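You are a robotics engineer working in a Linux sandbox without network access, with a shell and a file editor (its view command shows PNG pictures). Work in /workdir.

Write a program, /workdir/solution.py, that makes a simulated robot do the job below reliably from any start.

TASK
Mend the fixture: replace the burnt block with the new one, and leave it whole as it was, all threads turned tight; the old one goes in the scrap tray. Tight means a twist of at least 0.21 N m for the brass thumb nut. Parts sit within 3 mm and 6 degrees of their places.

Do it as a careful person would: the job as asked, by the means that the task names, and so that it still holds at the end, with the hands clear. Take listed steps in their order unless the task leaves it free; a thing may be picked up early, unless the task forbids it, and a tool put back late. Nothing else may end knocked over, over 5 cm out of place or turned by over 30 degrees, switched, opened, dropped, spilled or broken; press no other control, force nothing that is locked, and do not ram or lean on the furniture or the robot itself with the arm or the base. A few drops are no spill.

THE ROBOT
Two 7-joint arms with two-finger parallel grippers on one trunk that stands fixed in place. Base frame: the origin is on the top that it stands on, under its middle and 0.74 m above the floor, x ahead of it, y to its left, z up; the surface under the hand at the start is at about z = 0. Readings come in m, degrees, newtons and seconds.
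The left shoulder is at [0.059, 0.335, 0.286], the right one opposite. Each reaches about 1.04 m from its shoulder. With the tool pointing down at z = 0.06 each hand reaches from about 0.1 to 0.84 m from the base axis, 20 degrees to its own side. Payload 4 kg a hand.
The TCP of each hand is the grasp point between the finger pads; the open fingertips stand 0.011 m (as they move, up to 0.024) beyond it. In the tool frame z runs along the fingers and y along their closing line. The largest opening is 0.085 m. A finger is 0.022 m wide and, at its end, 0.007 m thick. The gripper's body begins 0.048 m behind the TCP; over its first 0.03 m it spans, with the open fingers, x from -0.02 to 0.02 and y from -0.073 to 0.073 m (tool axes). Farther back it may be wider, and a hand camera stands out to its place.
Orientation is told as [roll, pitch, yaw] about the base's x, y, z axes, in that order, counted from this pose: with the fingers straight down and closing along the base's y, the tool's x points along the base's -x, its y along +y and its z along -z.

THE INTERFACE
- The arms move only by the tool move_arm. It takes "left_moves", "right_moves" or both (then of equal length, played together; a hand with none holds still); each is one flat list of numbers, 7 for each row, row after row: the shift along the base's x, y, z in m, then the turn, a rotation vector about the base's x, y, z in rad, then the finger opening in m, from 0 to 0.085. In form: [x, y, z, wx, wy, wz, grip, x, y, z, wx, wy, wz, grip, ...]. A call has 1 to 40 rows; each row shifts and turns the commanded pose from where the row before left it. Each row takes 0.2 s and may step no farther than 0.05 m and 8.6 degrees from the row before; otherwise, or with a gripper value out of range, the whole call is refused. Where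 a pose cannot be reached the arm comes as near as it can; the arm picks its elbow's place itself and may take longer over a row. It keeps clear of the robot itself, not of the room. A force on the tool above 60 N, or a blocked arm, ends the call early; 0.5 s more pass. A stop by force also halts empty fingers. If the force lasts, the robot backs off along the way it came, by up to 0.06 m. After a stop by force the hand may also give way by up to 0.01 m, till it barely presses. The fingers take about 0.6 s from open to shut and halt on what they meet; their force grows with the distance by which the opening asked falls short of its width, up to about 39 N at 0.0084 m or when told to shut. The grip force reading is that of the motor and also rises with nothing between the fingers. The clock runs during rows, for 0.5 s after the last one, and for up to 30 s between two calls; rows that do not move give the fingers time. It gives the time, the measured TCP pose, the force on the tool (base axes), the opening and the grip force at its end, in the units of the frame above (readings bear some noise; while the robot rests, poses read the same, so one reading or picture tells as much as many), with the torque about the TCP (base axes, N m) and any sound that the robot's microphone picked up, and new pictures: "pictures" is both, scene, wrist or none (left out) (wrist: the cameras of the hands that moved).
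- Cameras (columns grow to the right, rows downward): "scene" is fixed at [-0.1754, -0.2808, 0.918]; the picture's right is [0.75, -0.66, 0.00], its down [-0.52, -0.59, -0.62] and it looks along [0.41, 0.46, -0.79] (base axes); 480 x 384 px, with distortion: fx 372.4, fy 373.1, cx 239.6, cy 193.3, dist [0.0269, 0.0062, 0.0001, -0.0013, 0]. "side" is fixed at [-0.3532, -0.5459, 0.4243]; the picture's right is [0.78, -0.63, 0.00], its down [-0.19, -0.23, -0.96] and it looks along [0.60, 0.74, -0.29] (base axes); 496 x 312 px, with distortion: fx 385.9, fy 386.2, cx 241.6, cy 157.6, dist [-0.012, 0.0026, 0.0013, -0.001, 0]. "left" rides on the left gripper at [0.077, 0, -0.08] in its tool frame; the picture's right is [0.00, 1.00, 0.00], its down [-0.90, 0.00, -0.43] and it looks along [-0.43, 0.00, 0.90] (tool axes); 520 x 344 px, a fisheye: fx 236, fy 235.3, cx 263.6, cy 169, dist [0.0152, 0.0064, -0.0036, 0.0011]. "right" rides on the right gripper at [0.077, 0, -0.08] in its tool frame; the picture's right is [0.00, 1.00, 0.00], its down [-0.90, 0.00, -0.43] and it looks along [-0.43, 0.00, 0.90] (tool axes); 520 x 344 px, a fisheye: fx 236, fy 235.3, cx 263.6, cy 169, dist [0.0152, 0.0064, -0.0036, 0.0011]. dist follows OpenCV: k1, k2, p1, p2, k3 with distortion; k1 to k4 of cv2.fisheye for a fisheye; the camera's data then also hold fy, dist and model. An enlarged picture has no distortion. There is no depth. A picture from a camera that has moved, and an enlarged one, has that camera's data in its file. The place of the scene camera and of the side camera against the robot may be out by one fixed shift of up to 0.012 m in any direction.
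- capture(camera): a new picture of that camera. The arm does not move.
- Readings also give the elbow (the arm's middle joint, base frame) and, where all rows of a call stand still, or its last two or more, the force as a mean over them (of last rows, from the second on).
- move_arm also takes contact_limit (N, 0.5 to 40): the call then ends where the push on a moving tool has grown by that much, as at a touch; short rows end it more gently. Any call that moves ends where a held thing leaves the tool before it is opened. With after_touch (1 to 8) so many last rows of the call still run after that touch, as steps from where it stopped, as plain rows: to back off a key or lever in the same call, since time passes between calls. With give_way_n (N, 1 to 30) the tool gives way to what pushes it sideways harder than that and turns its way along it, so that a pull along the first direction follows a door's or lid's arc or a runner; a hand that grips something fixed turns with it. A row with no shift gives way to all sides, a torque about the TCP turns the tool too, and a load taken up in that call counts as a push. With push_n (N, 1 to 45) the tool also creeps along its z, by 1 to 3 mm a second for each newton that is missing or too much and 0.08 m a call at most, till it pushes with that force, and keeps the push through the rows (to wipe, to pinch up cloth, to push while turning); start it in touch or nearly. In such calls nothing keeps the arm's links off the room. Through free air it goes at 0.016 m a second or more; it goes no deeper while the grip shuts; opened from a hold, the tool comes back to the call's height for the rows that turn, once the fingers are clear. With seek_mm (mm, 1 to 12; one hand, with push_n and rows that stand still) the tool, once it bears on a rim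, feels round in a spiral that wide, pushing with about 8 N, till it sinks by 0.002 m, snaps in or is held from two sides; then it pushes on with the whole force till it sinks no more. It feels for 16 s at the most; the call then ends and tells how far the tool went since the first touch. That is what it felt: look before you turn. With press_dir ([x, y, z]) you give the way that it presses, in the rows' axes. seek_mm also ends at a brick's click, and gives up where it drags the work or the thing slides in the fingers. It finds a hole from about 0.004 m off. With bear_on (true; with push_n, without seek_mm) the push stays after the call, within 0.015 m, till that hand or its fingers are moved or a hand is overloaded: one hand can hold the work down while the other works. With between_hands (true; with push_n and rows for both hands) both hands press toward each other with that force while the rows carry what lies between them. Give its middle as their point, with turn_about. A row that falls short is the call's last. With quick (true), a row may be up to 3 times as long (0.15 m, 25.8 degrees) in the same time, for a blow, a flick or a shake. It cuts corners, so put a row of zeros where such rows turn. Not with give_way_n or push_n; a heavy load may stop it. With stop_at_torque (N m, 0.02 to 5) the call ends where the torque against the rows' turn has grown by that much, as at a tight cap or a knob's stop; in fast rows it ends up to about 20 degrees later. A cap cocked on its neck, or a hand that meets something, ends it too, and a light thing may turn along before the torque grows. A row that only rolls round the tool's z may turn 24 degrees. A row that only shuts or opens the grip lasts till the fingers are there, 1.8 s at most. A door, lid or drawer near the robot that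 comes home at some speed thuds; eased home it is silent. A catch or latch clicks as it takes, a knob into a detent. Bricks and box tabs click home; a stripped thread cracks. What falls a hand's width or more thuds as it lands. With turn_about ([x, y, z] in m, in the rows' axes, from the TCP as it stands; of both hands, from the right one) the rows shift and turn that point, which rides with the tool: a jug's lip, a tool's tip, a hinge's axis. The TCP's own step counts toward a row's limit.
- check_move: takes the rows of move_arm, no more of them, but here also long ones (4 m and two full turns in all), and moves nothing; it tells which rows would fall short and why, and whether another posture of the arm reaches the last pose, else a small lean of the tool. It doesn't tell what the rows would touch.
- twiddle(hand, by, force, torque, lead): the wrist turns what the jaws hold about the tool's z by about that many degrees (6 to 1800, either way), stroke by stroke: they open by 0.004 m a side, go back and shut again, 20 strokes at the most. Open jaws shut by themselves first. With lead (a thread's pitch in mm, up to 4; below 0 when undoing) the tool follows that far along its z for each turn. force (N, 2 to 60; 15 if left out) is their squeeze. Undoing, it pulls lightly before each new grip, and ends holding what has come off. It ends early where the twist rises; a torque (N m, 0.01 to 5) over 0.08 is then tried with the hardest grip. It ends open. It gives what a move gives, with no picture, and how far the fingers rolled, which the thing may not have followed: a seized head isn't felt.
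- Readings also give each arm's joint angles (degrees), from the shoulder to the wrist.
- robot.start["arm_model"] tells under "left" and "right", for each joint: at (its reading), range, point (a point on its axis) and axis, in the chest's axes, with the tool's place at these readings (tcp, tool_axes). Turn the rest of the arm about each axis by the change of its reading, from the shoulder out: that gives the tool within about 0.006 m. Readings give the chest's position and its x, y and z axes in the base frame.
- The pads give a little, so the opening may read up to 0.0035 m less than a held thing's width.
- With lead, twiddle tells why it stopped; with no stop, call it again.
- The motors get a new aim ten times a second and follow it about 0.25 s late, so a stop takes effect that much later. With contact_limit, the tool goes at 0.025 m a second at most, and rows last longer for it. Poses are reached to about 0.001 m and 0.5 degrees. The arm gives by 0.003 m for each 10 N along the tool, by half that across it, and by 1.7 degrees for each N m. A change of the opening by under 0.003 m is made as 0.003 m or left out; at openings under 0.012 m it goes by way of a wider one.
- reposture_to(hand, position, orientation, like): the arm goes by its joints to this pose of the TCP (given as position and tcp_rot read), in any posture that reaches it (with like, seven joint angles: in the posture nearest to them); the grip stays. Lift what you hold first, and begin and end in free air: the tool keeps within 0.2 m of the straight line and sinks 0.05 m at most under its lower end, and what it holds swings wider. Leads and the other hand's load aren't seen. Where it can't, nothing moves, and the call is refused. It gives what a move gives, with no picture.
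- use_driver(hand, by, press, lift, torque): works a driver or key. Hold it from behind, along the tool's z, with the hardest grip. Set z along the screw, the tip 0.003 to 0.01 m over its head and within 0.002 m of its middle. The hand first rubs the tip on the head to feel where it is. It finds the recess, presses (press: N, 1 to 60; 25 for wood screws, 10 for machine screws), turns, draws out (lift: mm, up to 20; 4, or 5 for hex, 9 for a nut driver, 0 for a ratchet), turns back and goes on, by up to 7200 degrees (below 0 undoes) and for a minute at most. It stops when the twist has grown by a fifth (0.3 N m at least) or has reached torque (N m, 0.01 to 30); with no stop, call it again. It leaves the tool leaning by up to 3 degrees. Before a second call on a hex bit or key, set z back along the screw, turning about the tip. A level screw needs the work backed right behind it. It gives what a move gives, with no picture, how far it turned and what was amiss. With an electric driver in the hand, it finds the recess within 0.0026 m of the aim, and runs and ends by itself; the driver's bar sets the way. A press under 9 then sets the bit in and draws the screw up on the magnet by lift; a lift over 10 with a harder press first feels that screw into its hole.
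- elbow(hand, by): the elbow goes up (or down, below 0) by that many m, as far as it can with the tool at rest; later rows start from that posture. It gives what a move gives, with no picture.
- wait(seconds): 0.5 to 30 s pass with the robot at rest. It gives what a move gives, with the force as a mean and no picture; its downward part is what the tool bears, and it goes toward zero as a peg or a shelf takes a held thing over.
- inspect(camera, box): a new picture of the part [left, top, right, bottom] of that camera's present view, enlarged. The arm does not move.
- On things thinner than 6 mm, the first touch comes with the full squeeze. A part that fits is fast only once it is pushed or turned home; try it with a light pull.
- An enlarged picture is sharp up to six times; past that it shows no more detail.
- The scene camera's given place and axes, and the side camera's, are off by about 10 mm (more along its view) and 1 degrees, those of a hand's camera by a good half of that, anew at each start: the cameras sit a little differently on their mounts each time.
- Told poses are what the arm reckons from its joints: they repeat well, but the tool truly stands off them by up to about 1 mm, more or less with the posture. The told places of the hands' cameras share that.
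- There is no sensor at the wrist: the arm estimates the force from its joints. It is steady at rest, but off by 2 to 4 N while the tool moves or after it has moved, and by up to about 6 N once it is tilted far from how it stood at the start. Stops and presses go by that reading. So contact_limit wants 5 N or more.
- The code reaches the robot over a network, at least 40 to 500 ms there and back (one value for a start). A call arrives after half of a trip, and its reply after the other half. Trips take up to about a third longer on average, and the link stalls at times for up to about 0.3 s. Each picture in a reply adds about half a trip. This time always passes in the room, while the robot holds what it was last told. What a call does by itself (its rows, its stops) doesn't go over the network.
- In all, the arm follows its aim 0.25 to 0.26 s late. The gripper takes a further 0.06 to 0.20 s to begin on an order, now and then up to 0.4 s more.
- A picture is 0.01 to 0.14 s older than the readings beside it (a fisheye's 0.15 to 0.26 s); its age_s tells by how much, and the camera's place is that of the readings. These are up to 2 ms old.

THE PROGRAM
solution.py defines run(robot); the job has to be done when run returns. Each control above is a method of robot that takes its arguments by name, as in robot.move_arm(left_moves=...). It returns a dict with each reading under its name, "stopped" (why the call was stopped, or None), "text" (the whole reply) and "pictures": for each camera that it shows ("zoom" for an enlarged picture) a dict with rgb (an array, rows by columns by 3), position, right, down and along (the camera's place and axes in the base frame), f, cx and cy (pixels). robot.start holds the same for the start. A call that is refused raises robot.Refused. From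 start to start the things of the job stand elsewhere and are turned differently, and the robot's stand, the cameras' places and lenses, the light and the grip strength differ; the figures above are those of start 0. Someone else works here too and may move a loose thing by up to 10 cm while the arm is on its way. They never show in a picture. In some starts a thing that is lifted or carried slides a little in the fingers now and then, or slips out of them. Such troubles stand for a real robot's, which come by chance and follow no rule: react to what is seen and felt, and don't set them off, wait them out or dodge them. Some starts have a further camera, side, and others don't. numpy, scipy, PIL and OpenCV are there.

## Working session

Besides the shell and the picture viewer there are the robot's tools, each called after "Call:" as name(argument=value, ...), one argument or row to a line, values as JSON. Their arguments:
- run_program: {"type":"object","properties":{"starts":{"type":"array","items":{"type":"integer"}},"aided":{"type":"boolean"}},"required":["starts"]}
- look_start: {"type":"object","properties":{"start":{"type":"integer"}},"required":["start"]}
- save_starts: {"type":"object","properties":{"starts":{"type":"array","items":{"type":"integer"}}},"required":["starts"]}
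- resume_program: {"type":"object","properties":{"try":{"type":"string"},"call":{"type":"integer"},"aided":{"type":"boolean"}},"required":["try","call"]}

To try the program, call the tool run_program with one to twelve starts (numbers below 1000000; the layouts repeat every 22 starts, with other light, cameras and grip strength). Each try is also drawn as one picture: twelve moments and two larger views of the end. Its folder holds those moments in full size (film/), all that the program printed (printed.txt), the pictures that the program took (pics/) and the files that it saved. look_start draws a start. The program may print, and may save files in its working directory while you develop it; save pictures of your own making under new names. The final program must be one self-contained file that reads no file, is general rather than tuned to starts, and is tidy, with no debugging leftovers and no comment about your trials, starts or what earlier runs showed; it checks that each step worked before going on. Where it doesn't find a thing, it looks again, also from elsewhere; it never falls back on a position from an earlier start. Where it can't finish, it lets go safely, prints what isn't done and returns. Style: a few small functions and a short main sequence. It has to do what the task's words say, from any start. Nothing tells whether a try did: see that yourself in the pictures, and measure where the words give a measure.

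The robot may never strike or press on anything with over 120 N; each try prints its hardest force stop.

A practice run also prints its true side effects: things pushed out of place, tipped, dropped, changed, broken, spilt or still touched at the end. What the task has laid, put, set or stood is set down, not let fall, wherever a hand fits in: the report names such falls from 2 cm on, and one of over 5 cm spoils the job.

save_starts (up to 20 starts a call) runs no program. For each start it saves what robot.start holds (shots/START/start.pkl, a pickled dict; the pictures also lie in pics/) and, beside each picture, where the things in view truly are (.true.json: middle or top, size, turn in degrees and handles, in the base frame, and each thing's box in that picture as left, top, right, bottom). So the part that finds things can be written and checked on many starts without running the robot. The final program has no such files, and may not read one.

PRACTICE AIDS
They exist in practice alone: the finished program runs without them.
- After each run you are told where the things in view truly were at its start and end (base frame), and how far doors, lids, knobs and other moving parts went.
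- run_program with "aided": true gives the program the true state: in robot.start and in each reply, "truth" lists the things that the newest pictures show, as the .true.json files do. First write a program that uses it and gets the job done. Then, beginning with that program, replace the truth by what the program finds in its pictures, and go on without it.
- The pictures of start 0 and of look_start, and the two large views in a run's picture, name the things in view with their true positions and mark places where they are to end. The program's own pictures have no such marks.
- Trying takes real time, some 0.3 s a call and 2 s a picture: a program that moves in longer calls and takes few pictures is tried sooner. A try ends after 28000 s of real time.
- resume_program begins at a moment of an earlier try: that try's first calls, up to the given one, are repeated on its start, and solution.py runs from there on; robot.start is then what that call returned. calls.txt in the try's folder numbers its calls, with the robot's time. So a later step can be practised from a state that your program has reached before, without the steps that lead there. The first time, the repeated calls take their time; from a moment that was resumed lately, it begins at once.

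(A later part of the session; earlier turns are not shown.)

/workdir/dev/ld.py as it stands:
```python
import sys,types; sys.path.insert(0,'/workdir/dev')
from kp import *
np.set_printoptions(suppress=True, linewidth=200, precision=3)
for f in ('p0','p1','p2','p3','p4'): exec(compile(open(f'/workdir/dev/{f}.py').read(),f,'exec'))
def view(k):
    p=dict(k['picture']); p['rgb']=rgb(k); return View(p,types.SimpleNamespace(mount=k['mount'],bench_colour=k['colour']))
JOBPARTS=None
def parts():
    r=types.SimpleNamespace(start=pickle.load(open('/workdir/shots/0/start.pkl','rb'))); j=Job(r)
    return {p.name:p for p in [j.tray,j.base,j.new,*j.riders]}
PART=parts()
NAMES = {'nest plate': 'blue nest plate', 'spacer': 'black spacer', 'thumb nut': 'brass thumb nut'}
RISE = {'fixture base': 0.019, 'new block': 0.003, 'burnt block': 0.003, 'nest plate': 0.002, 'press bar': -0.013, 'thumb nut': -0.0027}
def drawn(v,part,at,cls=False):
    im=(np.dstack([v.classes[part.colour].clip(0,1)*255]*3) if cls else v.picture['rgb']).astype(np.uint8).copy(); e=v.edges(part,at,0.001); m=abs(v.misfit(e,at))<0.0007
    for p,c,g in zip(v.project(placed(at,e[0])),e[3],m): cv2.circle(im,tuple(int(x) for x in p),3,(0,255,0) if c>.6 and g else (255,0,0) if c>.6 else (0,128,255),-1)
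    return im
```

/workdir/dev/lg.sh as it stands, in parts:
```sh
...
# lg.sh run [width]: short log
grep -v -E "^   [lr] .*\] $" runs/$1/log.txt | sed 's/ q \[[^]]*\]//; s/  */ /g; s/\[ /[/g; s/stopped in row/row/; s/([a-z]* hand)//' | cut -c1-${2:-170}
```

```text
truly, at the start (base frame, m): fixture base middle [0.156, 0.146, 0.071], turned -96.0 degrees; new block middle [0.01, -0.199, 0.015], turned -84.0 degrees; blue nest plate middle [0.156, 0.146, 0.083], turned -96.0 degrees; black spacer middle [0.164, 0.22, 0.1], turned -96.0 degrees; black spacer middle [0.148, 0.071, 0.1], turned -96.0 degrees; press bar middle [0.156, 0.146, 0.112], turned -96.0 degrees; brass thumb nut middle [0.164, 0.22, 0.133], turned -96.0 degrees; brass thumb nut middle [0.148, 0.071, 0.133], turned -96.0 degrees; burnt block middle [0.156, 0.146, 0.067], turned -96.0 degrees; scrap tray top [0.277, -0.117, 0.004], turned -94.0 degrees; bottom left small parts cabinet drawer middle [0.565, -0.054, 0.339], slid to 0.0 (shut 0.0, open 0.125); leaflet middle [0.497, 0.031, 0.133], turned -93.0 degrees; third left small parts cabinet drawer middle [0.565, -0.054, 0.412], slid to 0.0 (shut 0.0, open 0.125); bottom second small parts cabinet drawer middle [0.565, -0.151, 0.339], slid to 0.0 (shut 0.0, open 0.125); second left small parts cabinet drawer middle [0.565, -0.054, 0.485], slid to 0.0 (shut 0.0, open 0.125); second second small parts cabinet drawer middle [0.565, -0.151, 0.485], slid to 0.0 (shut 0.0, open 0.125)
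truly, at the end (base frame, m): fixture base middle [0.155, 0.146, 0.071], turned -96.0 degrees; new block middle [0.155, 0.146, 0.067], turned 84.0 degrees; blue nest plate middle [0.155, 0.146, 0.083], turned -96.0 degrees; black spacer middle [0.163, 0.221, 0.1], turned -119.0 degrees; black spacer middle [0.147, 0.071, 0.1], turned -95.0 degrees; press bar middle [0.154, 0.147, 0.112], turned -96.0 degrees; brass thumb nut middle [0.163, 0.221, 0.133], turned 23.0 degrees; brass thumb nut middle [0.146, 0.072, 0.133], turned 13.0 degrees; burnt block middle [0.279, -0.087, 0.019], turned 177.0 degrees; scrap tray top [0.277, -0.117, 0.004], turned -94.0 degrees; top right small parts cabinet drawer middle [0.565, -0.346, 0.558], slid to 0.0 (shut 0.0, open 0.125); top third small parts cabinet drawer middle [0.565, -0.248, 0.558], slid to 0.0 (shut 0.0, open 0.125); second right small parts cabinet drawer middle [0.565, -0.346, 0.485], slid to 0.0 (shut 0.0, open 0.125); second third small parts cabinet drawer middle [0.565, -0.248, 0.485], slid to 0.0 (shut 0.0, open 0.125); top second small parts cabinet drawer middle [0.565, -0.151, 0.558], slid to 0.0 (shut 0.0, open 0.125); second second small parts cabinet drawer middle [0.565, -0.151, 0.485], slid to 0.0 (shut 0.0, open 0.125)
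truly, parts that move: bottom left small parts cabinet drawer slides from 0 (shut) to 125 (open) mm: 0 at the start, 0 to 0 on the way, 0 at the end; third left small parts cabinet drawer slides from 0 (shut) to 125 (open) mm: 0 at the start, 0 to 0 on the way, 0 at the end; bottom second small parts cabinet drawer slides from 0 (shut) to 125 (open) mm: 0 at the start, 0 to 0 on the way, 0 at the end; second left small parts cabinet drawer slides from 0 (shut) to 125 (open) mm: 0 at the start, 0 to 0 on the way, 0 at the end; second second small parts cabinet drawer slides from 0 (shut) to 125 (open) mm: 0 at the start, 0 to 0 on the way, 0 at the end; second right small parts cabinet drawer slides from 0 (shut) to 125 (open) mm: 0 at the start, 0 to 0 on the way, 0 at the end; third right small parts cabinet drawer slides from 0 (shut) to 125 (open) mm: 0 at the start, 0 to 0 on the way, 0 at the end; second third small parts cabinet drawer slides from 0 (shut) to 125 (open) mm: 0 at the start, 0 to 0 on the way, 0 at the end
t 2706.0 troubles ['the arm was stopped on its way', 'the arm was stopped on its way', 'the new block is not where it was']

start 59: the program ran to its end; ended at 2663 s after 1719 calls; force stops 0; side effects: none; picture: runs/028_start59/film.png
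truly, at the start (base frame, m): fixture base middle [0.175, 0.144, 0.071], turned -49.0 degrees; new block middle [0.066, -0.198, 0.015], turned -117.0 degrees; blue nest plate middle [0.175, 0.144, 0.083], turned -49.0 degrees; black spacer middle [0.125, 0.2, 0.1], turned -49.0 degrees; black spacer middle [0.224, 0.087, 0.1], turned -49.0 degrees; press bar middle [0.175, 0.144, 0.112], turned -49.0 degrees; brass thumb nut middle [0.125, 0.2, 0.133], turned -49.0 degrees; brass thumb nut middle [0.224, 0.087, 0.133], turned -49.0 degrees; burnt block middle [0.175, 0.144, 0.067], turned -49.0 degrees; scrap tray top [0.22, -0.121, 0.004], turned 69.0 degrees; bottom left small parts cabinet drawer middle [0.565, 0.045, 0.339], slid to 0.0 (shut 0.0, open 0.125); bottom second small parts cabinet drawer middle [0.565, -0.052, 0.339], slid to 0.0 (shut 0.0, open 0.125); third left small parts cabinet drawer middle [0.565, 0.045, 0.412], slid to 0.0 (shut 0.0, open 0.125); leaflet middle [0.452, 0.077, 0.133], turned -94.0 degrees; third second small parts cabinet drawer middle [0.565, -0.052, 0.412], slid to 0.0 (shut 0.0, open 0.125); second left small parts cabinet drawer middle [0.565, 0.045, 0.485], slid to 0.0 (shut 0.0, open 0.125)
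truly, at the end (base frame, m): fixture base middle [0.173, 0.143, 0.071], turned -48.0 degrees; new block middle [0.173, 0.144, 0.067], turned -48.0 degrees; blue nest plate middle [0.174, 0.143, 0.083], turned -48.0 degrees; black spacer middle [0.123, 0.199, 0.1], turned 76.0 degrees; black spacer middle [0.224, 0.088, 0.1], turned -82.0 degrees; press bar middle [0.172, 0.143, 0.112], turned -48.0 degrees; brass thumb nut middle [0.123, 0.199, 0.133], turned -36.0 degrees; brass thumb nut middle [0.223, 0.087, 0.133], turned 168.0 degrees; burnt block middle [0.231, -0.091, 0.019], turned -21.0 degrees; scrap tray top [0.22, -0.121, 0.004], turned 69.0 degrees; top right small parts cabinet drawer middle [0.565, -0.246, 0.558], slid to 0.0 (shut 0.0, open 0.125); second right small parts cabinet drawer middle [0.565, -0.246, 0.485], slid to 0.0 (shut 0.0, open 0.125); top third small parts cabinet drawer middle [0.565, -0.149, 0.558], slid to 0.0 (shut 0.0, open 0.125); second third small parts cabinet drawer middle [0.565, -0.149, 0.485], slid to 0.0 (shut 0.0, open 0.125); third right small parts cabinet drawer middle [0.565, -0.246, 0.412], slid to 0.0 (shut 0.0, open 0.125); top second small parts cabinet drawer middle [0.565, -0.052, 0.558], slid to 0.0 (shut 0.0, open 0.125)
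truly, parts that move: bottom left small parts cabinet drawer slides from 0 (shut) to 125 (open) mm: 0 at the start, 0 to 0 on the way, 0 at the end; bottom second small parts cabinet drawer slides from 0 (shut) to 125 (open) mm: 0 at the start, 0 to 0 on the way, 0 at the end; third left small parts cabinet drawer slides from 0 (shut) to 125 (open) mm: 0 at the start, 0 to 0 on the way, 0 at the end; third second small parts cabinet drawer slides from 0 (shut) to 125 (open) mm: 0 at the start, 0 to 0 on the way, 0 at the end; second left small parts cabinet drawer slides from 0 (shut) to 125 (open) mm: 0 at the start, 0 to 0 on the way, 0 at the end; second right small parts cabinet drawer slides from 0 (shut) to 125 (open) mm: 0 at the start, 0 to 0 on the way, 0 at the end; third right small parts cabinet drawer slides from 0 (shut) to 125 (open) mm: 0 at the start, 0 to 0 on the way, 0 at the end; top right small parts cabinet drawer slides from 0 (shut) to 125 (open) mm: 0 at the start, 0 to 0 on the way, 0 at the end
t 2662.6 troubles ['the fingers met something', 'the fingers met something']

start 61: the program ran to its end; ended at 2756 s after 1814 calls; force stops 0; side effects: none; picture: runs/028_start61/film.png
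truly, at the start (base frame, m): fixture base middle [0.216, 0.128, 0.071], turned -109.0 degrees; new block middle [0.077, -0.214, 0.015], turned -135.0 degrees; blue nest plate middle [0.216, 0.128, 0.083], turned -109.0 degrees; black spacer middle [0.24, 0.199, 0.1], turned -109.0 degrees; black spacer middle [0.192, 0.057, 0.1], turned -109.0 degrees; press bar middle [0.216, 0.128, 0.112], turned -109.0 degrees; brass thumb nut middle [0.24, 0.199, 0.133], turned -109.0 degrees; brass thumb nut middle [0.192, 0.057, 0.133], turned -109.0 degrees; burnt block middle [0.216, 0.128, 0.067], turned -109.0 degrees; scrap tray top [0.235, -0.21, 0.004], turned -90.0 degrees; third second small parts cabinet drawer middle [0.565, -0.052, 0.412], slid to 0.0 (shut 0.0, open 0.125); bottom second small parts cabinet drawer middle [0.565, -0.052, 0.339], slid to 0.0 (shut 0.0, open 0.125); third left small parts cabinet drawer middle [0.565, 0.045, 0.412], slid to 0.0 (shut 0.0, open 0.125); bottom left small parts cabinet drawer middle [0.565, 0.045, 0.339], slid to 0.0 (shut 0.0, open 0.125); second second small parts cabinet drawer middle [0.565, -0.052, 0.485], slid to 0.0 (shut 0.0, open 0.125); second left small parts cabinet drawer middle [0.565, 0.045, 0.485], slid to 0.0 (shut 0.0, open 0.125)
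truly, at the end (base frame, m): fixture base middle [0.215, 0.129, 0.071], turned -109.0 degrees; new block middle [0.215, 0.129, 0.067], turned -109.0 degrees; blue nest plate middle [0.215, 0.129, 0.083], turned -109.0 degrees; black spacer middle [0.239, 0.199, 0.1], turned -164.0 degrees; black spacer middle [0.191, 0.058, 0.1], turned 158.0 degrees; press bar middle [0.215, 0.128, 0.112], turned -109.0 degrees; brass thumb nut middle [0.239, 0.2, 0.133], turned -57.0 degrees; brass thumb nut middle [0.192, 0.058, 0.133], turned 57.0 degrees; burnt block middle [0.234, -0.194, 0.019], turned 90.0 degrees; scrap tray top [0.235, -0.21, 0.004], turned -90.0 degrees; top right small parts cabinet drawer middle [0.565, -0.246, 0.558], slid to 0.0 (shut 0.0, open 0.125); second right small parts cabinet drawer middle [0.565, -0.246, 0.485], slid to 0.0 (shut 0.0, open 0.125); top third small parts cabinet drawer middle [0.565, -0.149, 0.558], slid to 0.0 (shut 0.0, open 0.125); second third small parts cabinet drawer middle [0.565, -0.149, 0.485], slid to 0.0 (shut 0.0, open 0.125); third right small parts cabinet drawer middle [0.565, -0.246, 0.412], slid to 0.0 (shut 0.0, open 0.125); top second small parts cabinet drawer middle [0.565, -0.052, 0.558], slid to 0.0 (shut 0.0, open 0.125)
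truly, parts that move: third second small parts cabinet drawer slides from 0 (shut) to 125 (open) mm: 0 at the start, 0 to 0 on the way, 0 at the end; bottom second small parts cabinet drawer slides from 0 (shut) to 125 (open) mm: 0 at the start, 0 to 0 on the way, 0 at the end; third left small parts cabinet drawer slides from 0 (shut) to 125 (open) mm: 0 at the start, 0 to 0 on the way, 0 at the end; bottom left small parts cabinet drawer slides from 0 (shut) to 125 (open) mm: 0 at the start, 0 to 0 on the way, 0 at the end; second second small parts cabinet drawer slides from 0 (shut) to 125 (open) mm: 0 at the start, 0 to 0 on the way, 0 at the end; second left small parts cabinet drawer slides from 0 (shut) to 125 (open) mm: 0 at the start, 0 to 0 on the way, 0 at the end; second right small parts cabinet drawer slides from 0 (shut) to 125 (open) mm: 0 at the start, 0 to 0 on the way, 0 at the end; third right small parts cabinet drawer slides from 0 (shut) to 125 (open) mm: 0 at the start, 0 to 0 on the way, 0 at the end
t 2755.4 troubles ['the arm was stopped on its way']
```

```bash
cd /workdir; cat dev/firststop.sh; grep -n -B4 -m3 TROUBLE runs/028_start53/log.txt | cut -c1-420; head -20 runs/028_start53/log.txt | grep -v '^   ' | cut -c1-200
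```

```text
#!/bin/bash
# firststop.sh run: the first stop of each series of stops on the way
python3 - "$@" <<'P'
import sys,re
for run in sys.argv[1:]:
    L=open(f'/workdir/runs/{run}/log.txt').read().split('\n'); last=-99
    for i,l in enumerate(L):
        if l.startswith('TROUBLE the arm was stopped') and not L[i-1].startswith('FORCED') and 'left the tool' not in L[i-1]:
            if i-last>25:
                plan=[x for x in L[max(0,i-25):i] if x.startswith(('plan','=='))][-1:]
                print(run[-7:],i,*plan,'\n    ',re.sub(r' +',' ',L[i-1]).replace('[ ','[').replace('out of reach, approached as far as the arm can','OOR').replace('(1 is at the shoulder)','')[:260])
            last=i
P
41-   l 32 90.0 [250.4 329.5 450. ] [  0.2  -0.2 179.9] F [-0.2  2.6 -0.3] T -0.01 o 19.9 0.0 q [  1 -16   1  93   0 103   0] 
42-   l 33 94.0 [139.4 125.1 280.1] [ -0.3  -0.1 111.3] F [-0.4  1.7 -1.6] T -0.04 o 19.9 0.1 q [ 69 -10   0 121   0  70   0] 
43-   l 34 98.6 [ 109.  -175.6  208.5] [ 0.3  0.  97.7] F [-1.9  0.9  0.9] T -0.03 o 84.8 0.0 q [82 32 -4 82  2 66 -4] 
44-   l 36 101.9 [ 112.5 -175.8  207.1] [ 0.2  0.  79.7] F [-0.6  0.8 -1.8] T -0.05 o 84.8 0.1 q [78 32 -9 82  5 66 12]  left hand out of reach, approached as far as the arm can: row 8 (row 8: the arm would meet the other arm; short by 0.0 m and 6.0 degrees)
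45:TROUBLE the arm was stopped on its way | new block [ 110 -184   15] lean 0 e [-1.8 -5.3  0. ] yaw -0.8 tilt 0
--
49-plan 548 left from [ 0.11 -0.18  0.03  0.    0.    2.02] to [0.29 0.03 0.03 0.   0.   0.52]
50-   l 39 107.2 [ 109.7 -173.5  202.6] [  0.    0.1 114.7] F [-0.9  1.  -2. ] T 0.04 o 84.8 0.1 q [ 84  32  -1  83   1  65 -19] 
51-   l 40 108.8 [ 109.8 -173.6  202.4] [ -0.1   0.1 114.7] F [-1.7  0.8 -1.3] T 0.06 o 84.8 0.1 q [ 76  33 -14  83   8  66 -26] 
52-   l 42 112.6 [ 111.8 -174.7  203. ] [ 0.3 -0.1 81.8] F [-1.1  1.  -2.4] T -0.04 o 84.8 0.1 q [ 70  34 -22  82  13  67   4]  left hand out of reach, approached as far as the arm can: row 10 (row 10: the arm would meet the other arm; short by 0.0 m and 6.0 degrees)
53:TROUBLE the arm was stopped on its way | new block [ 108 -184   15] lean 0 e [-0.  -5.4  0. ] yaw -0.8 tilt 0
--
56-== bring new block 114.8
57-plan 548 left from [ 0.11 -0.18  0.03  0.    0.    2.02] to [0.29 0.03 0.03 0.   0.   0.52]
58-   l 45 117.9 [ 107.8 -173.7  202.1] [ -0.4   0.1 114.7] F [-1.8  1.1 -2.4] T 0.01 o 84.8 0.1 q [ 76  33 -14  83   9  66 -26] 
59-   l 47 121.7 [ 110.4 -174.8  202.1] [-0.4  0.1 83.7] F [-0.4  1.4 -0.5] T -0.04 o 84.8 0.0 q [ 71  34 -22  83  14  66   1]  left hand out of reach, approached as far as the arm can: row 10 (row 10: the arm would meet the other arm; short by 0.0 m and 7.0 degrees)
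60:TROUBLE the arm was stopped on its way | new block [ 108 -184   15] lean 0 e [ 0.  -5.5  0. ] yaw -0.7 tilt 0
search scrap tray [ 235 -265   15] lean 0  0.78
search scrap tray [ 230 -253   15] lean 0  0.98
search fixture base [148 118  71] lean 0 e [ 3.5 -0.5  0. ] yaw 1.6 tilt 0 0.48
search fixture base [145 120  71] lean 0 e [ 6. -3.  0.] yaw 1.6 tilt 0 0.55
search new block [ 107 -192   15] lean 0 e [0.5 3.5 0. ] yaw 6.1 tilt 0 0.9
search new block [ 102 -182   15] lean 0 e [ 5.5 -6.5  0. ] yaw 0.4 tilt 0 0.92
main right
```

```bash
cd /workdir; dev/firststop.sh 028_start57 028_start48 028_start76 028_start60 028_start61 028_start53; cat dev/meet.py | head -50
```

```text
start57 49 plan 320 left from [ 0.1  -0.18  0.03  0.    0.   -1.74] to [ 0.15 -0.08  0.03  0.    0.   -2.36] 
      l 43 116.1 [103.5 -174.2 175. ] [0. 0.1 59. ] F [-0.7 0.3 0.8] T -0.03 o 85.1 0.1 q [85 33 0 86 0 61 36] left hand OOR: row 9 (row 9: the arm would meet the other arm; short by 0.001 m and 6.0 degrees)
start60 54 plan 851 left from [ 0.02 -0.18  0.03  0.    0.   -1.44] to [ 0.14 -0.08  0.03  0.    0.    0.26] 
      l 48 129.0 [6.2 -176.2 174.5] [0.1 0. 100.2] F [-0.5 0.3 0. ] T -0.06 o 85.0 0.0 q [93 34 -5 85 3 61 -19] left hand OOR: row 3 (row 3: the arm would meet the other arm; short by 0.001 m and 6.0 degrees)
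start61 51 plan 432 left from [ 0.08 -0.2   0.03  0.   -0.26 -2.44] to [ 0.17 -0.07  0.03  0.   -0.26 -2.62] 
      l 45 120.3 [78. -167.4 173.9] [-0.2 0. 86.2] F [-0.6 -0.1 -1.2] T 0.06 o 85.1 0.0 q [83 33 -8 88 5 60 2] left hand OOR: row 2 (row 2: the arm would meet the other arm; short by 0.001 m and 6.0 degrees)
start53 44 plan 548 left from [ 0.1  -0.18  0.03  0.    0.   -1.14] to [0.29 0.03 0.03 0.   0.   0.52] 
      l 36 101.9 [112.5 -175.8 207.1] [0.2 0. 79.7] F [-0.6 0.8 -1.8] T -0.05 o 84.8 0.1 q [78 32 -9 82 5 66 12] left hand OOR: row 8 (row 8: the arm would meet the other arm; short by 0.0 m and 6.0 degrees)
exec(open('/workdir/dev/ld.py').read())
import re,glob
seen=set()
for d in sorted(glob.glob('/workdir/runs/0*/log.txt')):
    for l in open(d):
        m=re.match(r'   ([lr]) .*?\[(.*?)\] \[(.*?)\] F .* o ([\d.]+) .*q \[(.*?)\].*would meet the ([a-z\']*)',l)
        if not m: continue
        p,o,q=(np.array(m[i].split(),float) for i in (2,3,5)); H=frame(np.r_[p/1000,np.radians(o)])
        key=(d,*(p/30).round(),round(o[2]/20))
        if key in seen: continue
        seen.add(key); pts=placed(H,hand_points(float(m[4])/1000,0))
        foot=FEET[1 if m[1]=='l' else 0]; dist=norm(pts[:,:2]-foot,axis=1); i=dist.argmin()
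        print(d[14:25],m[1],m[6],p.round(),o.round(),q.astype(int),'other',round(dist[i]*1000),pts[i].round(3),'mast',round(norm(pts[:,:2],axis=1).min()*1000))
```

```bash
cd /workdir; for s in 57 63 50 48 76 62 60 59 61; do echo "--- $s"; grep -n -E "TROUBLE|FOUND|REFUSED" runs/028_start$s/log.txt | cut -c1-200; done
```

```text
--- 57
50:TROUBLE the arm was stopped on its way | new block [ 102 -180   15] lean 0 e [ 2.4 -4.9  0. ] yaw -0.6 tilt 0
64:TROUBLE the arm was stopped on its way | new block [ 101 -180   15] lean 0 e [ 2.7 -5.   0. ] yaw -0.6 tilt 0
78:TROUBLE the arm was stopped on its way | new block [ 101 -180   15] lean 0 e [ 2.6 -5.   0. ] yaw -0.6 tilt 0
92:TROUBLE the arm was stopped on its way | new block [ 101 -180   15] lean 0 e [ 2.8 -4.9  0. ] yaw -0.6 tilt 0
106:TROUBLE the arm was stopped on its way | new block [ 101 -180   15] lean 0 e [ 2.6 -4.6  0. ] yaw -0.6 tilt 0
120:TROUBLE the arm was stopped on its way | new block [ 102 -180   15] lean 0 e [ 2.1 -5.   0. ] yaw -0.6 tilt 0
1329:TROUBLE the spacer is not where it was | spacer [134  -7  15] lean 0 e [ 76.7 -35.    0. ] tilt 0
1353:FOUND spacer [211 -42  15] lean 0 e [-0.3  0.   0. ] tilt 0
--- 63
636:TROUBLE the spacer does not rest where it was put | spacer [ 310 -498   15] lean 0 e [-1.  -0.5  0. ] tilt 0
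659:FOUND spacer [ 311 -499   15] lean 0 e [-1.9  0.6  0. ] tilt 0
748:TROUBLE the nest plate is not where it was | nest plate [ 83 168   6] lean 0 e [-61.9  -5.7   0. ] yaw 0.9 tilt 0
776:FOUND nest plate [ 22 163   6] lean 0 e [-1. -1.  0.] yaw 0.3 tilt 0
1488:TROUBLE a thumb nut is not tight | thumb nut [206  96 133] lean 0 e [-3.4  1.4  0. ] tilt 0
1528:FOUND thumb nut [204  98 133] lean 0 e [-1.3 -0.5 -0.2] tilt 0
--- 50
1549:TROUBLE a thumb nut is not tight | thumb nut [192 133 133] lean 0 e [4.8 0.4 0. ] tilt 0
1591:FOUND thumb nut [195 133 134] lean 0 e [ 2.  -0.3 -0.5] tilt 0
--- 48
736:TROUBLE the arm was stopped on its way | new block [232 123  84] lean 0 e [-17.1 -23.1 -68.7] yaw -11.5 tilt 0
766:FOUND new block [214 100  15] lean 0 e [0.7 0.3 0. ] yaw -0.6 tilt 0
--- 76
36:TROUBLE the new block has been moved | new block [ -12 -133   15] lean 0 e [0.3 0.6 0. ] yaw -0.7 tilt 0
958:TROUBLE the arm was stopped on its way | spacer [210 144 110] lean 0 e [  0.1  -6.5 -94.5] tilt 0
990:FOUND spacer [209 138  15] lean 0 e [0.8 0.1 0. ] tilt 0
1123:TROUBLE the arm was stopped on its way | nest plate [ 204 -449   86] lean 0 e [  2.1 -13.9 -80.1] yaw -8.9 tilt 0
1147:FOUND nest plate [ 207 -462    6] lean 0 e [-0.9 -0.5  0. ] yaw -0.6 tilt 0
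1173:TROUBLE the nest plate did not go down | nest plate [201 -85 106] lean 1 e [ 1.5 -1.3  0.3] yaw -0.2 tilt 6
1211:FOUND fixture base [202 -86  71] lean 0 e [0.8 0.1 0. ] yaw -0.7 tilt 0
--- 62
795:TROUBLE the press bar does not rest where it was put | press bar [258 745  13] lean 0 e [-1.5 -1.   0. ] yaw 0.0 tilt 0
826:FOUND press bar [257 744  13] lean 0 e [-0.8  0.5 -0. ] yaw 0.1 tilt 0
--- 60
55:TROUBLE the arm was stopped on its way | new block [  11 -200   15] lean 0 e [-1.1  1.4  0. ] yaw -0.4 tilt 0
69:REFUSED reposture_to it found no way there; nothing moved
71:TROUBLE the arm was stopped on its way | new block [   9 -201   15] lean 0 e [1.  2.1 0. ] yaw -0.3 tilt 0
776:TROUBLE the new block is not where it was | new block [153 -79  15] lean 0 e [-79.6  -4.5  -0. ] yaw 0.1 tilt 0
807:FOUND new block [ 74 -83  15] lean 0 e [-0.6  0.2  0. ] yaw 0.1 tilt 0
--- 59
1510:TROUBLE the fingers met something | thumb nut [123 200 140] lean 0 e [ 0.1 -0.6  0. ] tilt 0
1523:TROUBLE the fingers met something | thumb nut [123 200 140] lean 0 e [-0.3 -0.6  0. ] tilt 0
--- 61
52:TROUBLE the arm was stopped on its way | new block [  82 -209   15] lean 0 e [-5.2 -5.1  0. ] yaw -0.6 tilt 0
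```

```bash
cd /workdir; f() { sed -n "$2p" runs/028_start$1/log.txt | sed 's/ q \[[^]]*\]//; s/  */ /g; s/\[ /[/g; s/stopped in row/row/; s/([a-z]* hand)//' | cut -c1-${3:-200}; }; f 59 1498,1545; echo; f 50 1505,1550 230
```

```text
 r 1452 2174.9 [223.5 86.8 151.9] [0.3 0.1 -103. ] F [-1.6 -1.6 0.7] T -0.06 o 39.3 0.1 
 r 1453 2176.0 [223.5 87. 152.2] [0.2 0. -103. ] F [-1.4 -0.8 0.2] T -0.02 o 53.2 0.0 
 r 1454 2177.4 [223.3 87.6 242.2] [0.2 0.1 -103. ] F [-2.4 -1.4 -0.2] T 0.08 o 53.2 0.0 
fit tighten 1 thumb nut [223 88 133] lean 0 e [-0.2 -0.6 0. ] tilt 0 by [0.2 0.3 0. ] seen 0.85
== tighten thumb nut 2177.4
== bring thumb nut 2177.4
 r 1456 2181.5 [173.5 142.3 245.4] [0.1 0.1 -160. ] F [-1.7 -1.8 0.1] T 0.2 o 42.5 0.0 
 r 1457 2184.5 [122.3 198.8 248.2] [0. 0.2 140. ] F [-2.7 -2.9 -0.1] T 0.13 o 42.5 0.0 
 r 1458 2186.0 [122.5 198.5 248.1] [0. 0.2 140. ] F [-2.5 -2. -0.1] T 0.11 o 42.5 0.1 
refit locate 1 fixture base [173 144 71] lean 0 e [-0.2 -0.9 0. ] yaw -0.1 tilt 0 by [0.3 0.9 0. ] seen 0.78
 r 1460 2190.4 [122.9 198.9 210. ] [0.1 -0.2 -88.2] F [-3.3 -1.8 0.4] T 0.05 o 42.5 0.0 right hand out of reach, approached as far as the arm can: row 17 (row 17: the arm would meet the other arm; sho
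 r 1461 2191.3 [122.8 199. 210.3] [0.1 -0.2 -88.3] F [-3.2 -1.9 0.4] T 0.07 o 42.5 0.2 right hand out of reach, approached as far as the arm can: row 1 (row 1: the arm would meet the other arm; short 
TROUBLE the fingers met something | thumb nut [123 200 140] lean 0 e [0.1 -0.6 0. ] tilt 0
 r 1462 2192.4 [122.8 199. 210.2] [0.1 -0.2 -88.3] F [-3.2 -2. 0.3] T 0.08 o 56.5 0.0 
 r 1463 2193.5 [122.8 199. 210.3] [0.1 -0.2 -88.3] F [-3.3 -1.8 0.5] T 0.05 o 56.5 0.1 
 r 1464 2195.0 [122.8 199.1 210.2] [0.1 -0.1 -88.3] F [-3.4 -1.4 -0.5] T 0.02 o 56.5 0.0 
 r 1465 2196.8 [123.1 199. 210.2] [0.1 -0.1 -88.2] F [-2.6 -1.4 1. ] T 0.19 o 56.5 0.0 
== tighten thumb nut 2196.8
== bring thumb nut 2196.8
 r 1466 2200.5 [212.6 128.8 231.9] [-0.1 0.1 -56.6] F [-2.8 -1. 0.3] T 0.19 o 42.5 0.2 
 r 1467 2202.1 [212.6 129. 232. ] [-0.1 -0.2 -56.6] F [-2.6 -0.6 -0.6] T 0.07 o 42.5 0.0 
 r 1468 2205.3 [122.6 200. 248.9] [0. 0.3 0.6] F [-2.7 -2.6 -0.6] T 0.16 o 42.5 0.1 
refit locate 1 fixture base [174 144 71] lean 0 e [-0.5 -0.9 0. ] yaw -0.1 tilt 0 by [0.4 -0. 0. ] seen 0.82
 r 1470 2207.5 [123.2 199.9 226.9] [0.3 0.2 -38.8] F [-3.6 -1.3 -0.2] T 0.14 o 42.5 0.1 right hand out of reach, approached as far as the arm can: row 6 (row 6: the arm would meet the other arm; short
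 r 1471 2208.4 [123.3 199.9 227. ] [0.3 0.2 -38.7] F [-3.8 -1.1 0.1] T 0.12 o 42.5 0.1 right hand out of reach, approached as far as the arm can: row 1 (row 1: the arm would meet the other arm; short 
TROUBLE the fingers met something | thumb nut [123 200 140] lean 0 e [-0.3 -0.6 0. ] tilt 0
 r 1472 2209.5 [123.3 199.9 226.9] [0.3 0.2 -38.7] F [-3.6 -1.5 -0.3] T 0.12 o 56.5 0.0 
 r 1473 2210.5 [123.3 200. 227. ] [0.3 0.2 -38.7] F [-3.7 -1.2 -0.1] T 0.14 o 56.5 0.0 
== tighten thumb nut 2210.5
== bring thumb nut 2210.5
 r 1474 2215.3 [123.5 199.8 248.6] [-0.2 0.2 -116.9] F [-3.8 -1.7 -0.7] T 0.09 o 42.5 0.0 
 r 1475 2216.8 [124.2 199.4 248. ] [-0.2 0. -117. ] F [-2.8 -2.2 -0.6] T 0.11 o 42.5 0.0 
 r 1476 2218.2 [123. 199.3 248. ] [0.1 -0.1 -116.8] F [-2.9 -1.2 -0.4] T 0.04 o 42.5 0.0 
refit locate 1 fixture base [173 143 71] lean 0 e [-0.2 -0.2 0. ] yaw -0.1 tilt 0 by [-0.3 -0.7 0. ] seen 0.82
 r 1478 2221.0 [122.8 199.1 184.6] [0.1 0.1 -179.9] F [-1.3 -0.6 1.1] T 0.14 o 42.5 0.2 
 r 1479 2222.9 [123.1 199.2 159.5] [0.1 0.1 -179.8] F [-2.2 -1.1 -1. ] T 0.06 o 42.5 0.0 
 r 1480 2223.9 [123.2 199.2 159.7] [0.1 0.1 -179.8] F [-2.3 -0.8 -1.3] T 0.06 o 42.5 0.0 
 r 1481 2225.0 [123.1 199.2 159.7] [0.1 0.1 -179.8] F [-2. -0.7 -1.3] T 0.06 o 42.5 0.0 
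 r 1482 2226.1 [123.3 198.9 158.4] [0.1 0.1 -179.8] F [-2.3 -1. -1.1] T 0.08 o 42.5 0.1 
 r 1483 2227.1 [123. 199. 158.6] [-0.2 -0.2 -165.3] F [-2.3 -0.8 0.6] T 0.0 o 39.3 0.0 
 r 1484 2228.2 [123.3 198.7 158.6] [-0.2 -0.2 -165.4] F [-2.4 -1.3 0.9] T 0.05 o 26.7 17.7 
 r 1485 2229.7 [123.3 198.5 158.5] [-0.2 -0.3 165.8] F [-3.2 -1. -0.6] T 0.11 o 26.7 18.0 
 r 1486 2230.9 [123.3 198.5 158.6] [-0.2 -0.3 165.8] F [-2.6 -0.8 -1.1] T 0.16 o 40.0 0.0 
 r 1487 2232.4 [123.1 198.6 158.6] [-0.1 -0.2 -165.6] F [-3. -1.4 -1.5] T 0.14 o 40.0 0.1 
 r 1488 2233.6 [123.1 198.7 158.7] [-0.1 -0.2 -165.6] F [-2.9 -1.5 -1.3] T 0.13 o 28.0 21.9 
 r 1489 2235.1 [123.1 198.5 158.6] [-0.2 -0.2 165.8] F [-3.7 -1.6 -0.4] T 0.15 o 28.0 22.1 
 r 1490 2236.2 [123.1 198.6 158.5] [-0.2 -0.2 165.8] F [-3.5 -1.2 -0.4] T 0.16 o 40.0 0.1 
 r 1491 2237.6 [123.4 198.5 158.5] [-0.1 -0.1 -165.8] F [-2.5 -0.7 -0.4] T -0.14 o 40.0 0.0 

 r 1457 2142.6 [194.9 132.2 154.5] [0.2 0.2 -134.9] F [4.8 -0.1 1.2] T 0.14 o 28.1 22.5 
 r 1458 2144.0 [195. 132.1 154.4] [0.1 0.2 -134.9] F [0.3 1.1 0.8] T 0.13 o 40.1 0.1 
 r 1459 2145.2 [192.2 133.3 153.7] [-0.2 0. -111.7] F [0.8 -0.7 0.4] T 0.15 o 40.1 0.0 
 r 1460 2146.7 [195.2 132.2 155. ] [0.3 0. -112.2] F [4.6 -1.1 1.5] T 0.11 o 25.9 18.3 
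 r 1461 2147.9 [195. 132.3 154.9] [0. 0.2 -134.8] F [5.4 -2. 2.3] T 0.15 o 25.9 18.8 
 r 1462 2149.3 [194.9 132.2 154.8] [0.1 0.2 -134.8] F [0.7 0.2 0. ] T 0.12 o 40.3 0.1 
 r 1463 2150.5 [192.2 132.7 154.5] [-0.1 -0.2 -111.9] F [3.1 -1.1 1. ] T 0.21 o 40.3 0.0 
 r 1464 2151.7 [195. 131.5 154.8] [0.2 -0.1 -111.9] F [3.2 -2.3 4.6] T 0.11 o 28.1 22.0 
 r 1465 2152.9 [194.6 131.8 154.7] [0.2 0. -135.1] F [3.1 -1.7 2.5] T 0.05 o 28.1 22.1 
 r 1466 2154.4 [194.6 131.7 154.6] [0.2 0. -135.1] F [0.3 1.3 -0.8] T 0.04 o 40.1 0.1 
 r 1467 2155.6 [192.3 133.2 153.7] [-0.1 0.2 -111.8] F [2.1 -1.1 1.1] T 0.12 o 40.1 0.0 
 r 1468 2156.8 [195.4 132. 154.3] [0.1 0. -112. ] F [5.5 -1.3 1.8] T 0.05 o 25.9 18.4 
 r 1469 2158.0 [195.1 132.1 154.2] [0.1 0.3 -135.1] F [4.4 -2.9 1.5] T 0.16 o 25.9 18.8 
 r 1470 2159.5 [195.2 132.1 154.1] [0. 0.2 -134.9] F [-0.3 -1.5 1.2] T 0.16 o 40.3 0.1 
 r 1471 2160.7 [191.7 133.5 153.6] [0. 0. -111.9] F [2. 0.2 2.2] T 0.09 o 40.3 0.0 
 r 1472 2161.9 [195.4 132.3 154.4] [0.3 0.2 -111.9] F [4.8 -0.2 1.5] T 0.15 o 28.1 21.9 
 r 1473 2163.1 [195.3 132.5 154.4] [0.1 0.1 -134.6] F [5.3 -0.7 1.9] T 0.01 o 28.1 22.1 
 r 1474 2164.9 [195.3 132.5 154.3] [0.1 0.1 -134.6] F [1.2 0.5 1.2] T 0.0 o 40.1 0.0 
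 r 1475 2166.1 [192. 133.5 154.2] [0. -0.3 -111.7] F [1.1 -0.7 2.6] T 0.21 o 40.1 0.0 
 r 1476 2167.2 [195.6 132.3 154.4] [0.1 0. -112.3] F [4.3 -2.4 3.6] T 0.24 o 25.9 18.7 
 r 1477 2168.4 [195.5 132.4 154.3] [0.1 0.2 -134.9] F [6.5 -2. 2. ] T 0.03 o 25.9 18.6 
 r 1478 2169.8 [195.5 132.4 154.2] [0.1 0.2 -134.8] F [1.8 0.4 -1. ] T 0.02 o 40.3 0.0 
 r 1479 2170.9 [192. 133.4 153.7] [0.1 0.2 -123.4] F [0.4 0.5 0.6] T 0.07 o 40.3 0.0 
 r 1480 2179.0 [195.3 133.7 153.7] [0.2 -0.2 116.5] F [2.1 -2.9 0.3] T 0.06 o 41.3 0.0 !twiddle fingers rolled: 120.0 strokes: 2
 r 1481 2182.6 [193. 132.1 154. ] [0.1 0. -123.1] F [0.6 -0.9 1. ] T 0.17 o 41.3 0.1 
 r 1482 2190.7 [194.9 134.7 154.1] [0.1 0. 116.9] F [3.1 -0.8 1.1] T 0.21 o 39.1 0.1 !twiddle fingers rolled: 120.0 strokes: 2
 r 1483 2194.4 [192.7 132.3 154.3] [-0.1 -0.2 -123. ] F [2.1 0.1 0.9] T 0.19 o 39.1 0.0 
 r 1484 2202.6 [194.5 134. 154.4] [-0.1 -0.2 116.9] F [1.6 -1. 2.3] T 0.26 o 41.5 0.1 !twiddle fingers rolled: 120.0 strokes: 2
 r 1485 2206.2 [192. 132.8 154.2] [0.2 0.1 -122.9] F [1.1 0. 3. ] T 0.15 o 41.5 0.1 
 r 1486 2214.3 [195.2 134.7 155.1] [0.1 0.2 116.8] F [0.7 0.4 1.8] T 0.22 o 41.5 0.0 !twiddle fingers rolled: 120.0 strokes: 2
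 r 1487 2217.9 [192. 132.8 155.6] [-0.2 -0.1 -123. ] F [0.9 -0.3 1.3] T 0.09 o 41.5 0.1 
 r 1488 2226.0 [195.1 135.1 156. ] [0.6 -0.1 116.6] F [1.5 -1.7 -0.4] T 0.07 o 39.1 0.1 !twiddle fingers rolled: 120.0 strokes: 2
 r 1489 2229.6 [192.5 132.3 156. ] [-0.2 -0.2 -122.9] F [0.6 0.2 2.4] T 0.19 o 39.1 0.1 
 r 1490 2244.7 [196.8 133.1 155.7] [-0.2 -0.4 -151.8] F [0.2 0.5 1.6] T 0.21 o 42.0 0.1 !twiddle the twist at the wrist rose to the torque asked for fingers rolled: 87.0 strokes: 3
 r 1491 2246.1 [192.3 133. 156.3] [0. 0. -123.1] F [0.9 -2. 0.2] T 0.15 o 39.1 0.1 
 r 1492 2261.0 [195.1 132.5 156.4] [-0.3 -0.2 -163.6] F [0.1 0. 0.1] T 0.1 o 42.0 0.0 !twiddle the twist at the wrist rose to the torque asked for fingers rolled: 60.0 strokes: 2
 r 1493 2262.6 [191.9 133. 156.4] [0. 0. -122.9] F [0.5 -1.7 1.5] T 0.15 o 39.1 0.1 
 r 1494 2286.7 [196.3 133. 156.3] [0.1 0.1 -163.3] F [2.6 0.2 1.5] T 0.15 o 40.1 0.0 !twiddle the twist at the wrist rose to the torque asked for fingers rolled: 94.0 strokes: 4
 r 1495 2288.3 [192.5 132.7 156.5] [0.2 -0.3 -123.3] F [2.4 0. 1. ] T 0.09 o 40.1 0.0 
 r 1496 2297.6 [195.5 134.7 157. ] [0.2 0. 116.7] F [1. -1. 0.9] T 0.18 o 40.3 0.2 !twiddle fingers rolled: 120.0 strokes: 2
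 r 1497 2301.2 [192. 132. 157.2] [0.4 0.2 -122.9] F [0.6 -0.1 2.7] T 0.22 o 40.3 0.0 
 r 1498 2302.2 [191.7 132.5 157.4] [0.3 0.2 -122.9] F [1.8 -0.4 3. ] T 0.1 o 54.5 0.1 
 r 1499 2303.6 [191.8 133. 247.7] [0.1 0.1 -122.9] F [0.7 0.3 -0.4] T 0.13 o 54.5 0.1 
fit tighten 1 thumb nut [195 133 133] lean 0 e [2. -0. 0.] tilt 0 by [2.8 0.4 0. ] seen 0.8
TROUBLE a thumb nut is not tight | thumb nut [192 133 133] lean 0 e [4.8 0.4 0. ] tilt 0
 r 1501 2304.8 [191.8 132.6 247.1] [0.1 0.1 -122.9] F [0.8 -0.1 1. ] T 0.21 o 68.4 0.1 
```

```bash
cd /workdir; grep -n -E "^(refit locate|calib|fit tighten|== )" runs/028_start50/log.txt | grep -E "fixture|==|tighten" | cut -c1-130 | tail -42; grep -n -A14 "== tighten" runs/028_start50/log.txt | sed -n 17,34p | sed 's/ q \[[^]]*\]//; s/  */ /g' | cut -c1-150
```

```text
821:== bring press bar 1132.3
826:refit locate 1 fixture base [187  58  71] lean 0 e [ 1.  -0.9  0. ] yaw -0.2 tilt 0 by [1.8 0.1 0. ] seen 0.88
843:== bring spacer 1161.0
846:refit locate 1 fixture base [187  59  71] lean 0 e [ 0.9 -1.6  0. ] yaw -0.1 tilt 0 by [0.  0.7 0. ] seen 0.87
861:== bring spacer 1187.1
864:refit locate 1 fixture base [187  58  71] lean 0 e [ 1.3 -0.8  0. ] yaw -0.3 tilt 0 by [-0.4 -0.8  0. ] seen 0.9
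879:== bring nest plate 1210.3
884:refit locate 1 fixture base [187  58  71] lean 0 e [ 1.  -0.6  0. ] yaw -0.2 tilt 0 by [ 0.3 -0.2  0. ] seen 0.92
899:== bring burnt block 1239.8
903:refit locate 1 fixture base [187  58  71] lean 0 e [ 1.3 -0.8  0. ] yaw -0.2 tilt 0 by [-0.2  0.2  0. ] seen 0.58
920:== bring new block 1270.2
937:refit locate 1 fixture base [187  58  71] lean 0 e [ 0.8 -0.7  0. ] yaw -0.2 tilt 0 by [ 0.5 -0.1  0. ] seen 0.72
945:refit locate 1 fixture base [187  58  71] lean 0 e [ 1.  -0.8  0. ] yaw -0.2 tilt 0 by [-0.2  0.1  0. ] seen 0.92
946:== bring nest plate 1301.8
970:refit locate 1 fixture base [187  57  71] lean 0 e [ 1.  -0.4  0. ] yaw -0.2 tilt 0 by [ 0.  -0.4  0. ] seen 0.92
971:== bring spacer 1342.8
985:refit locate 1 fixture base [187  58  71] lean 0 e [ 1.1 -0.5  0. ] yaw -0.2 tilt 0 by [-0.1  0.1  0. ] seen 0.88
993:refit locate 1 fixture base [187  58  71] lean 0 e [ 1.2 -0.9  0. ] yaw -0.2 tilt 0 by [-0.1  0.3  0. ] seen 0.9
994:== bring spacer 1371.2
1008:refit locate 1 fixture base [187  58  71] lean 0 e [ 1.  -1.1  0. ] yaw -0.2 tilt 0 by [0.2 0.2 0. ] seen 0.86
1017:refit locate 1 fixture base [187  58  71] lean 0 e [ 0.9 -1.2  0. ] yaw -0.3 tilt 0 by [0.1 0.1 0. ] seen 0.9
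1018:== bring press bar 1403.3
1044:refit locate 1 fixture base [187  58  71] lean 0 e [ 1.4 -0.8  0. ] yaw -0.2 tilt 0 by [-0.5 -0.4  0. ] seen 0.88
1045:== bring thumb nut 1439.7
1059:refit locate 1 fixture base [187  58  71] lean 0 e [ 1.2 -0.7  0. ] yaw -0.2 tilt 0 by [ 0.2 -0.1  0. ] seen 0.71
1068:refit locate 1 fixture base [187  58  71] lean 0 e [ 1.4 -0.5  0. ] yaw -0.1 tilt 0 by [-0.2 -0.1  0. ] seen 0.77
1069:== bring thumb nut 1467.3
1083:refit locate 1 fixture base [187  58  71] lean 0 e [ 1.  -0.6  0. ] yaw -0.2 tilt 0 by [0.5 0.1 0. ] seen 0.63
1090:refit locate 1 fixture base [187  58  71] lean 0 e [ 1.3 -0.9  0. ] yaw -0.2 tilt 0 by [-0.3  0.3  0. ] seen 0.87
1091:== tighten thumb nut 1491.7
1092:== bring thumb nut 1491.7
1094:refit locate 1 fixture base [187  58  71] lean 0 e [ 1.4 -0.9  0. ] yaw -0.1 tilt 0 by [-0.2 -0.1  0. ] seen 0.7
1251:fit tighten 1 thumb nut [182 -18 133] lean 0 e [ 1.6 -0.2  0. ] tilt 0 by [ 0.9 -0.8  0. ] seen 0.87
1252:== tighten thumb nut 1831.8
1253:== bring thumb nut 1831.8
1257:refit locate 1 fixture base [187  58  71] lean 0 e [ 1.6 -0.8  0. ] yaw -0.3 tilt 0 by [ 0.8 -0.1  0. ] seen 0.77
1548:fit tighten 1 thumb nut [195 133 133] lean 0 e [ 2. -0.  0.] tilt 0 by [2.8 0.4 0. ] seen 0.8
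1553:== tighten thumb nut 2307.4
1554:== bring thumb nut 2307.4
1555:== find thumb nut 2307.4
1593:refit locate 1 fixture base [189  59  71] lean 0 e [ 0.6 -0.6  0. ] yaw -0.4 tilt 0 by [2.  0.8 0. ] seen 0.88
1762:fit tighten 1 thumb nut [194 133 133] lean 0 e [ 2.1 -0.4  0. ] tilt 0 by [-1.5  0.   0. ] seen 0.85
1252:== tighten thumb nut 1831.8
1253-== bring thumb nut 1831.8
1254- r 1206 1834.8 [191.4 132.8 248.9] [ 0. -0.3 -80.6] F [ 1.5 -1.5 0.9] T 0.19 o 42.0 0.2 
1255- r 1207 1836.2 [192. 132.8 249.3] [ 0. -0.2 -80.2] F [-0.4 0.2 1.1] T 0.04 o 42.0 0.0 
1256- r 1208 1837.7 [191.5 132.9 249.1] [ 0. -0.2 -80.1] F [0.2 0.6 0.5] T 0.12 o 42.0 0.0 
1257-refit locate 1 fixture base [187 58 71] lean 0 e [ 1.6 -0.8 0. ] yaw -0.3 tilt 0 by [ 0.8 -0.1 0. ] seen 0.77
1258- r 1210 1839.9 [192.5 132.3 183.3] [ 0.1 0.1 -123.1] F [ 1.6 -0.5 1.1] T 0.1 o 42.0 0.1 
1259- r 1211 1841.5 [192.3 132.1 158.2] [ 0.1 0.1 -123. ] F [ 1. -0.4 1.6] T 0.14 o 42.0 0.0 
1260- r 1212 1842.5 [192.3 132.2 158.4] [ 0.1 0.1 -123. ] F [ 0.8 -0.3 1.6] T 0.15 o 42.0 0.0 
1261- r 1213 1843.5 [192.3 132.1 158.4] [ 0.1 0.1 -123. ] F [ 1.1 -0.6 1.6] T 0.15 o 42.0 0.0 
1262- r 1214 1844.5 [192.3 132.1 158.4] [ 0.1 0.1 -123. ] F [ 0.9 -0.5 1.7] T 0.15 o 42.0 0.2 
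1263- r 1215 1845.5 [192.6 133.1 159.7] [ 0.1 0.2 -111.7] F [ 0.4 -0.8 1.2] T 0.08 o 39.1 0.1 
1264- r 1216 1846.7 [193.6 133.3 159.9] [ 0.1 0.1 -112. ] F [ 3.5 -0.5 2.7] T 0.13 o 27.6 22.4 
1265- r 1217 1847.9 [194. 133. 159.8] [ 0. 0.2 -134.8] F [3.2 0.8 3.9] T 0.06 o 27.6 21.9 
1266- r 1218 1848.9 [191.9 133.8 158.6] [ 0. 0.2 -134.8] F [1.4 2.1 1.5] T 0.32 o 40.1 0.1 
--
1553:== tighten thumb nut 2307.4
1554-== bring thumb nut 2307.4
```

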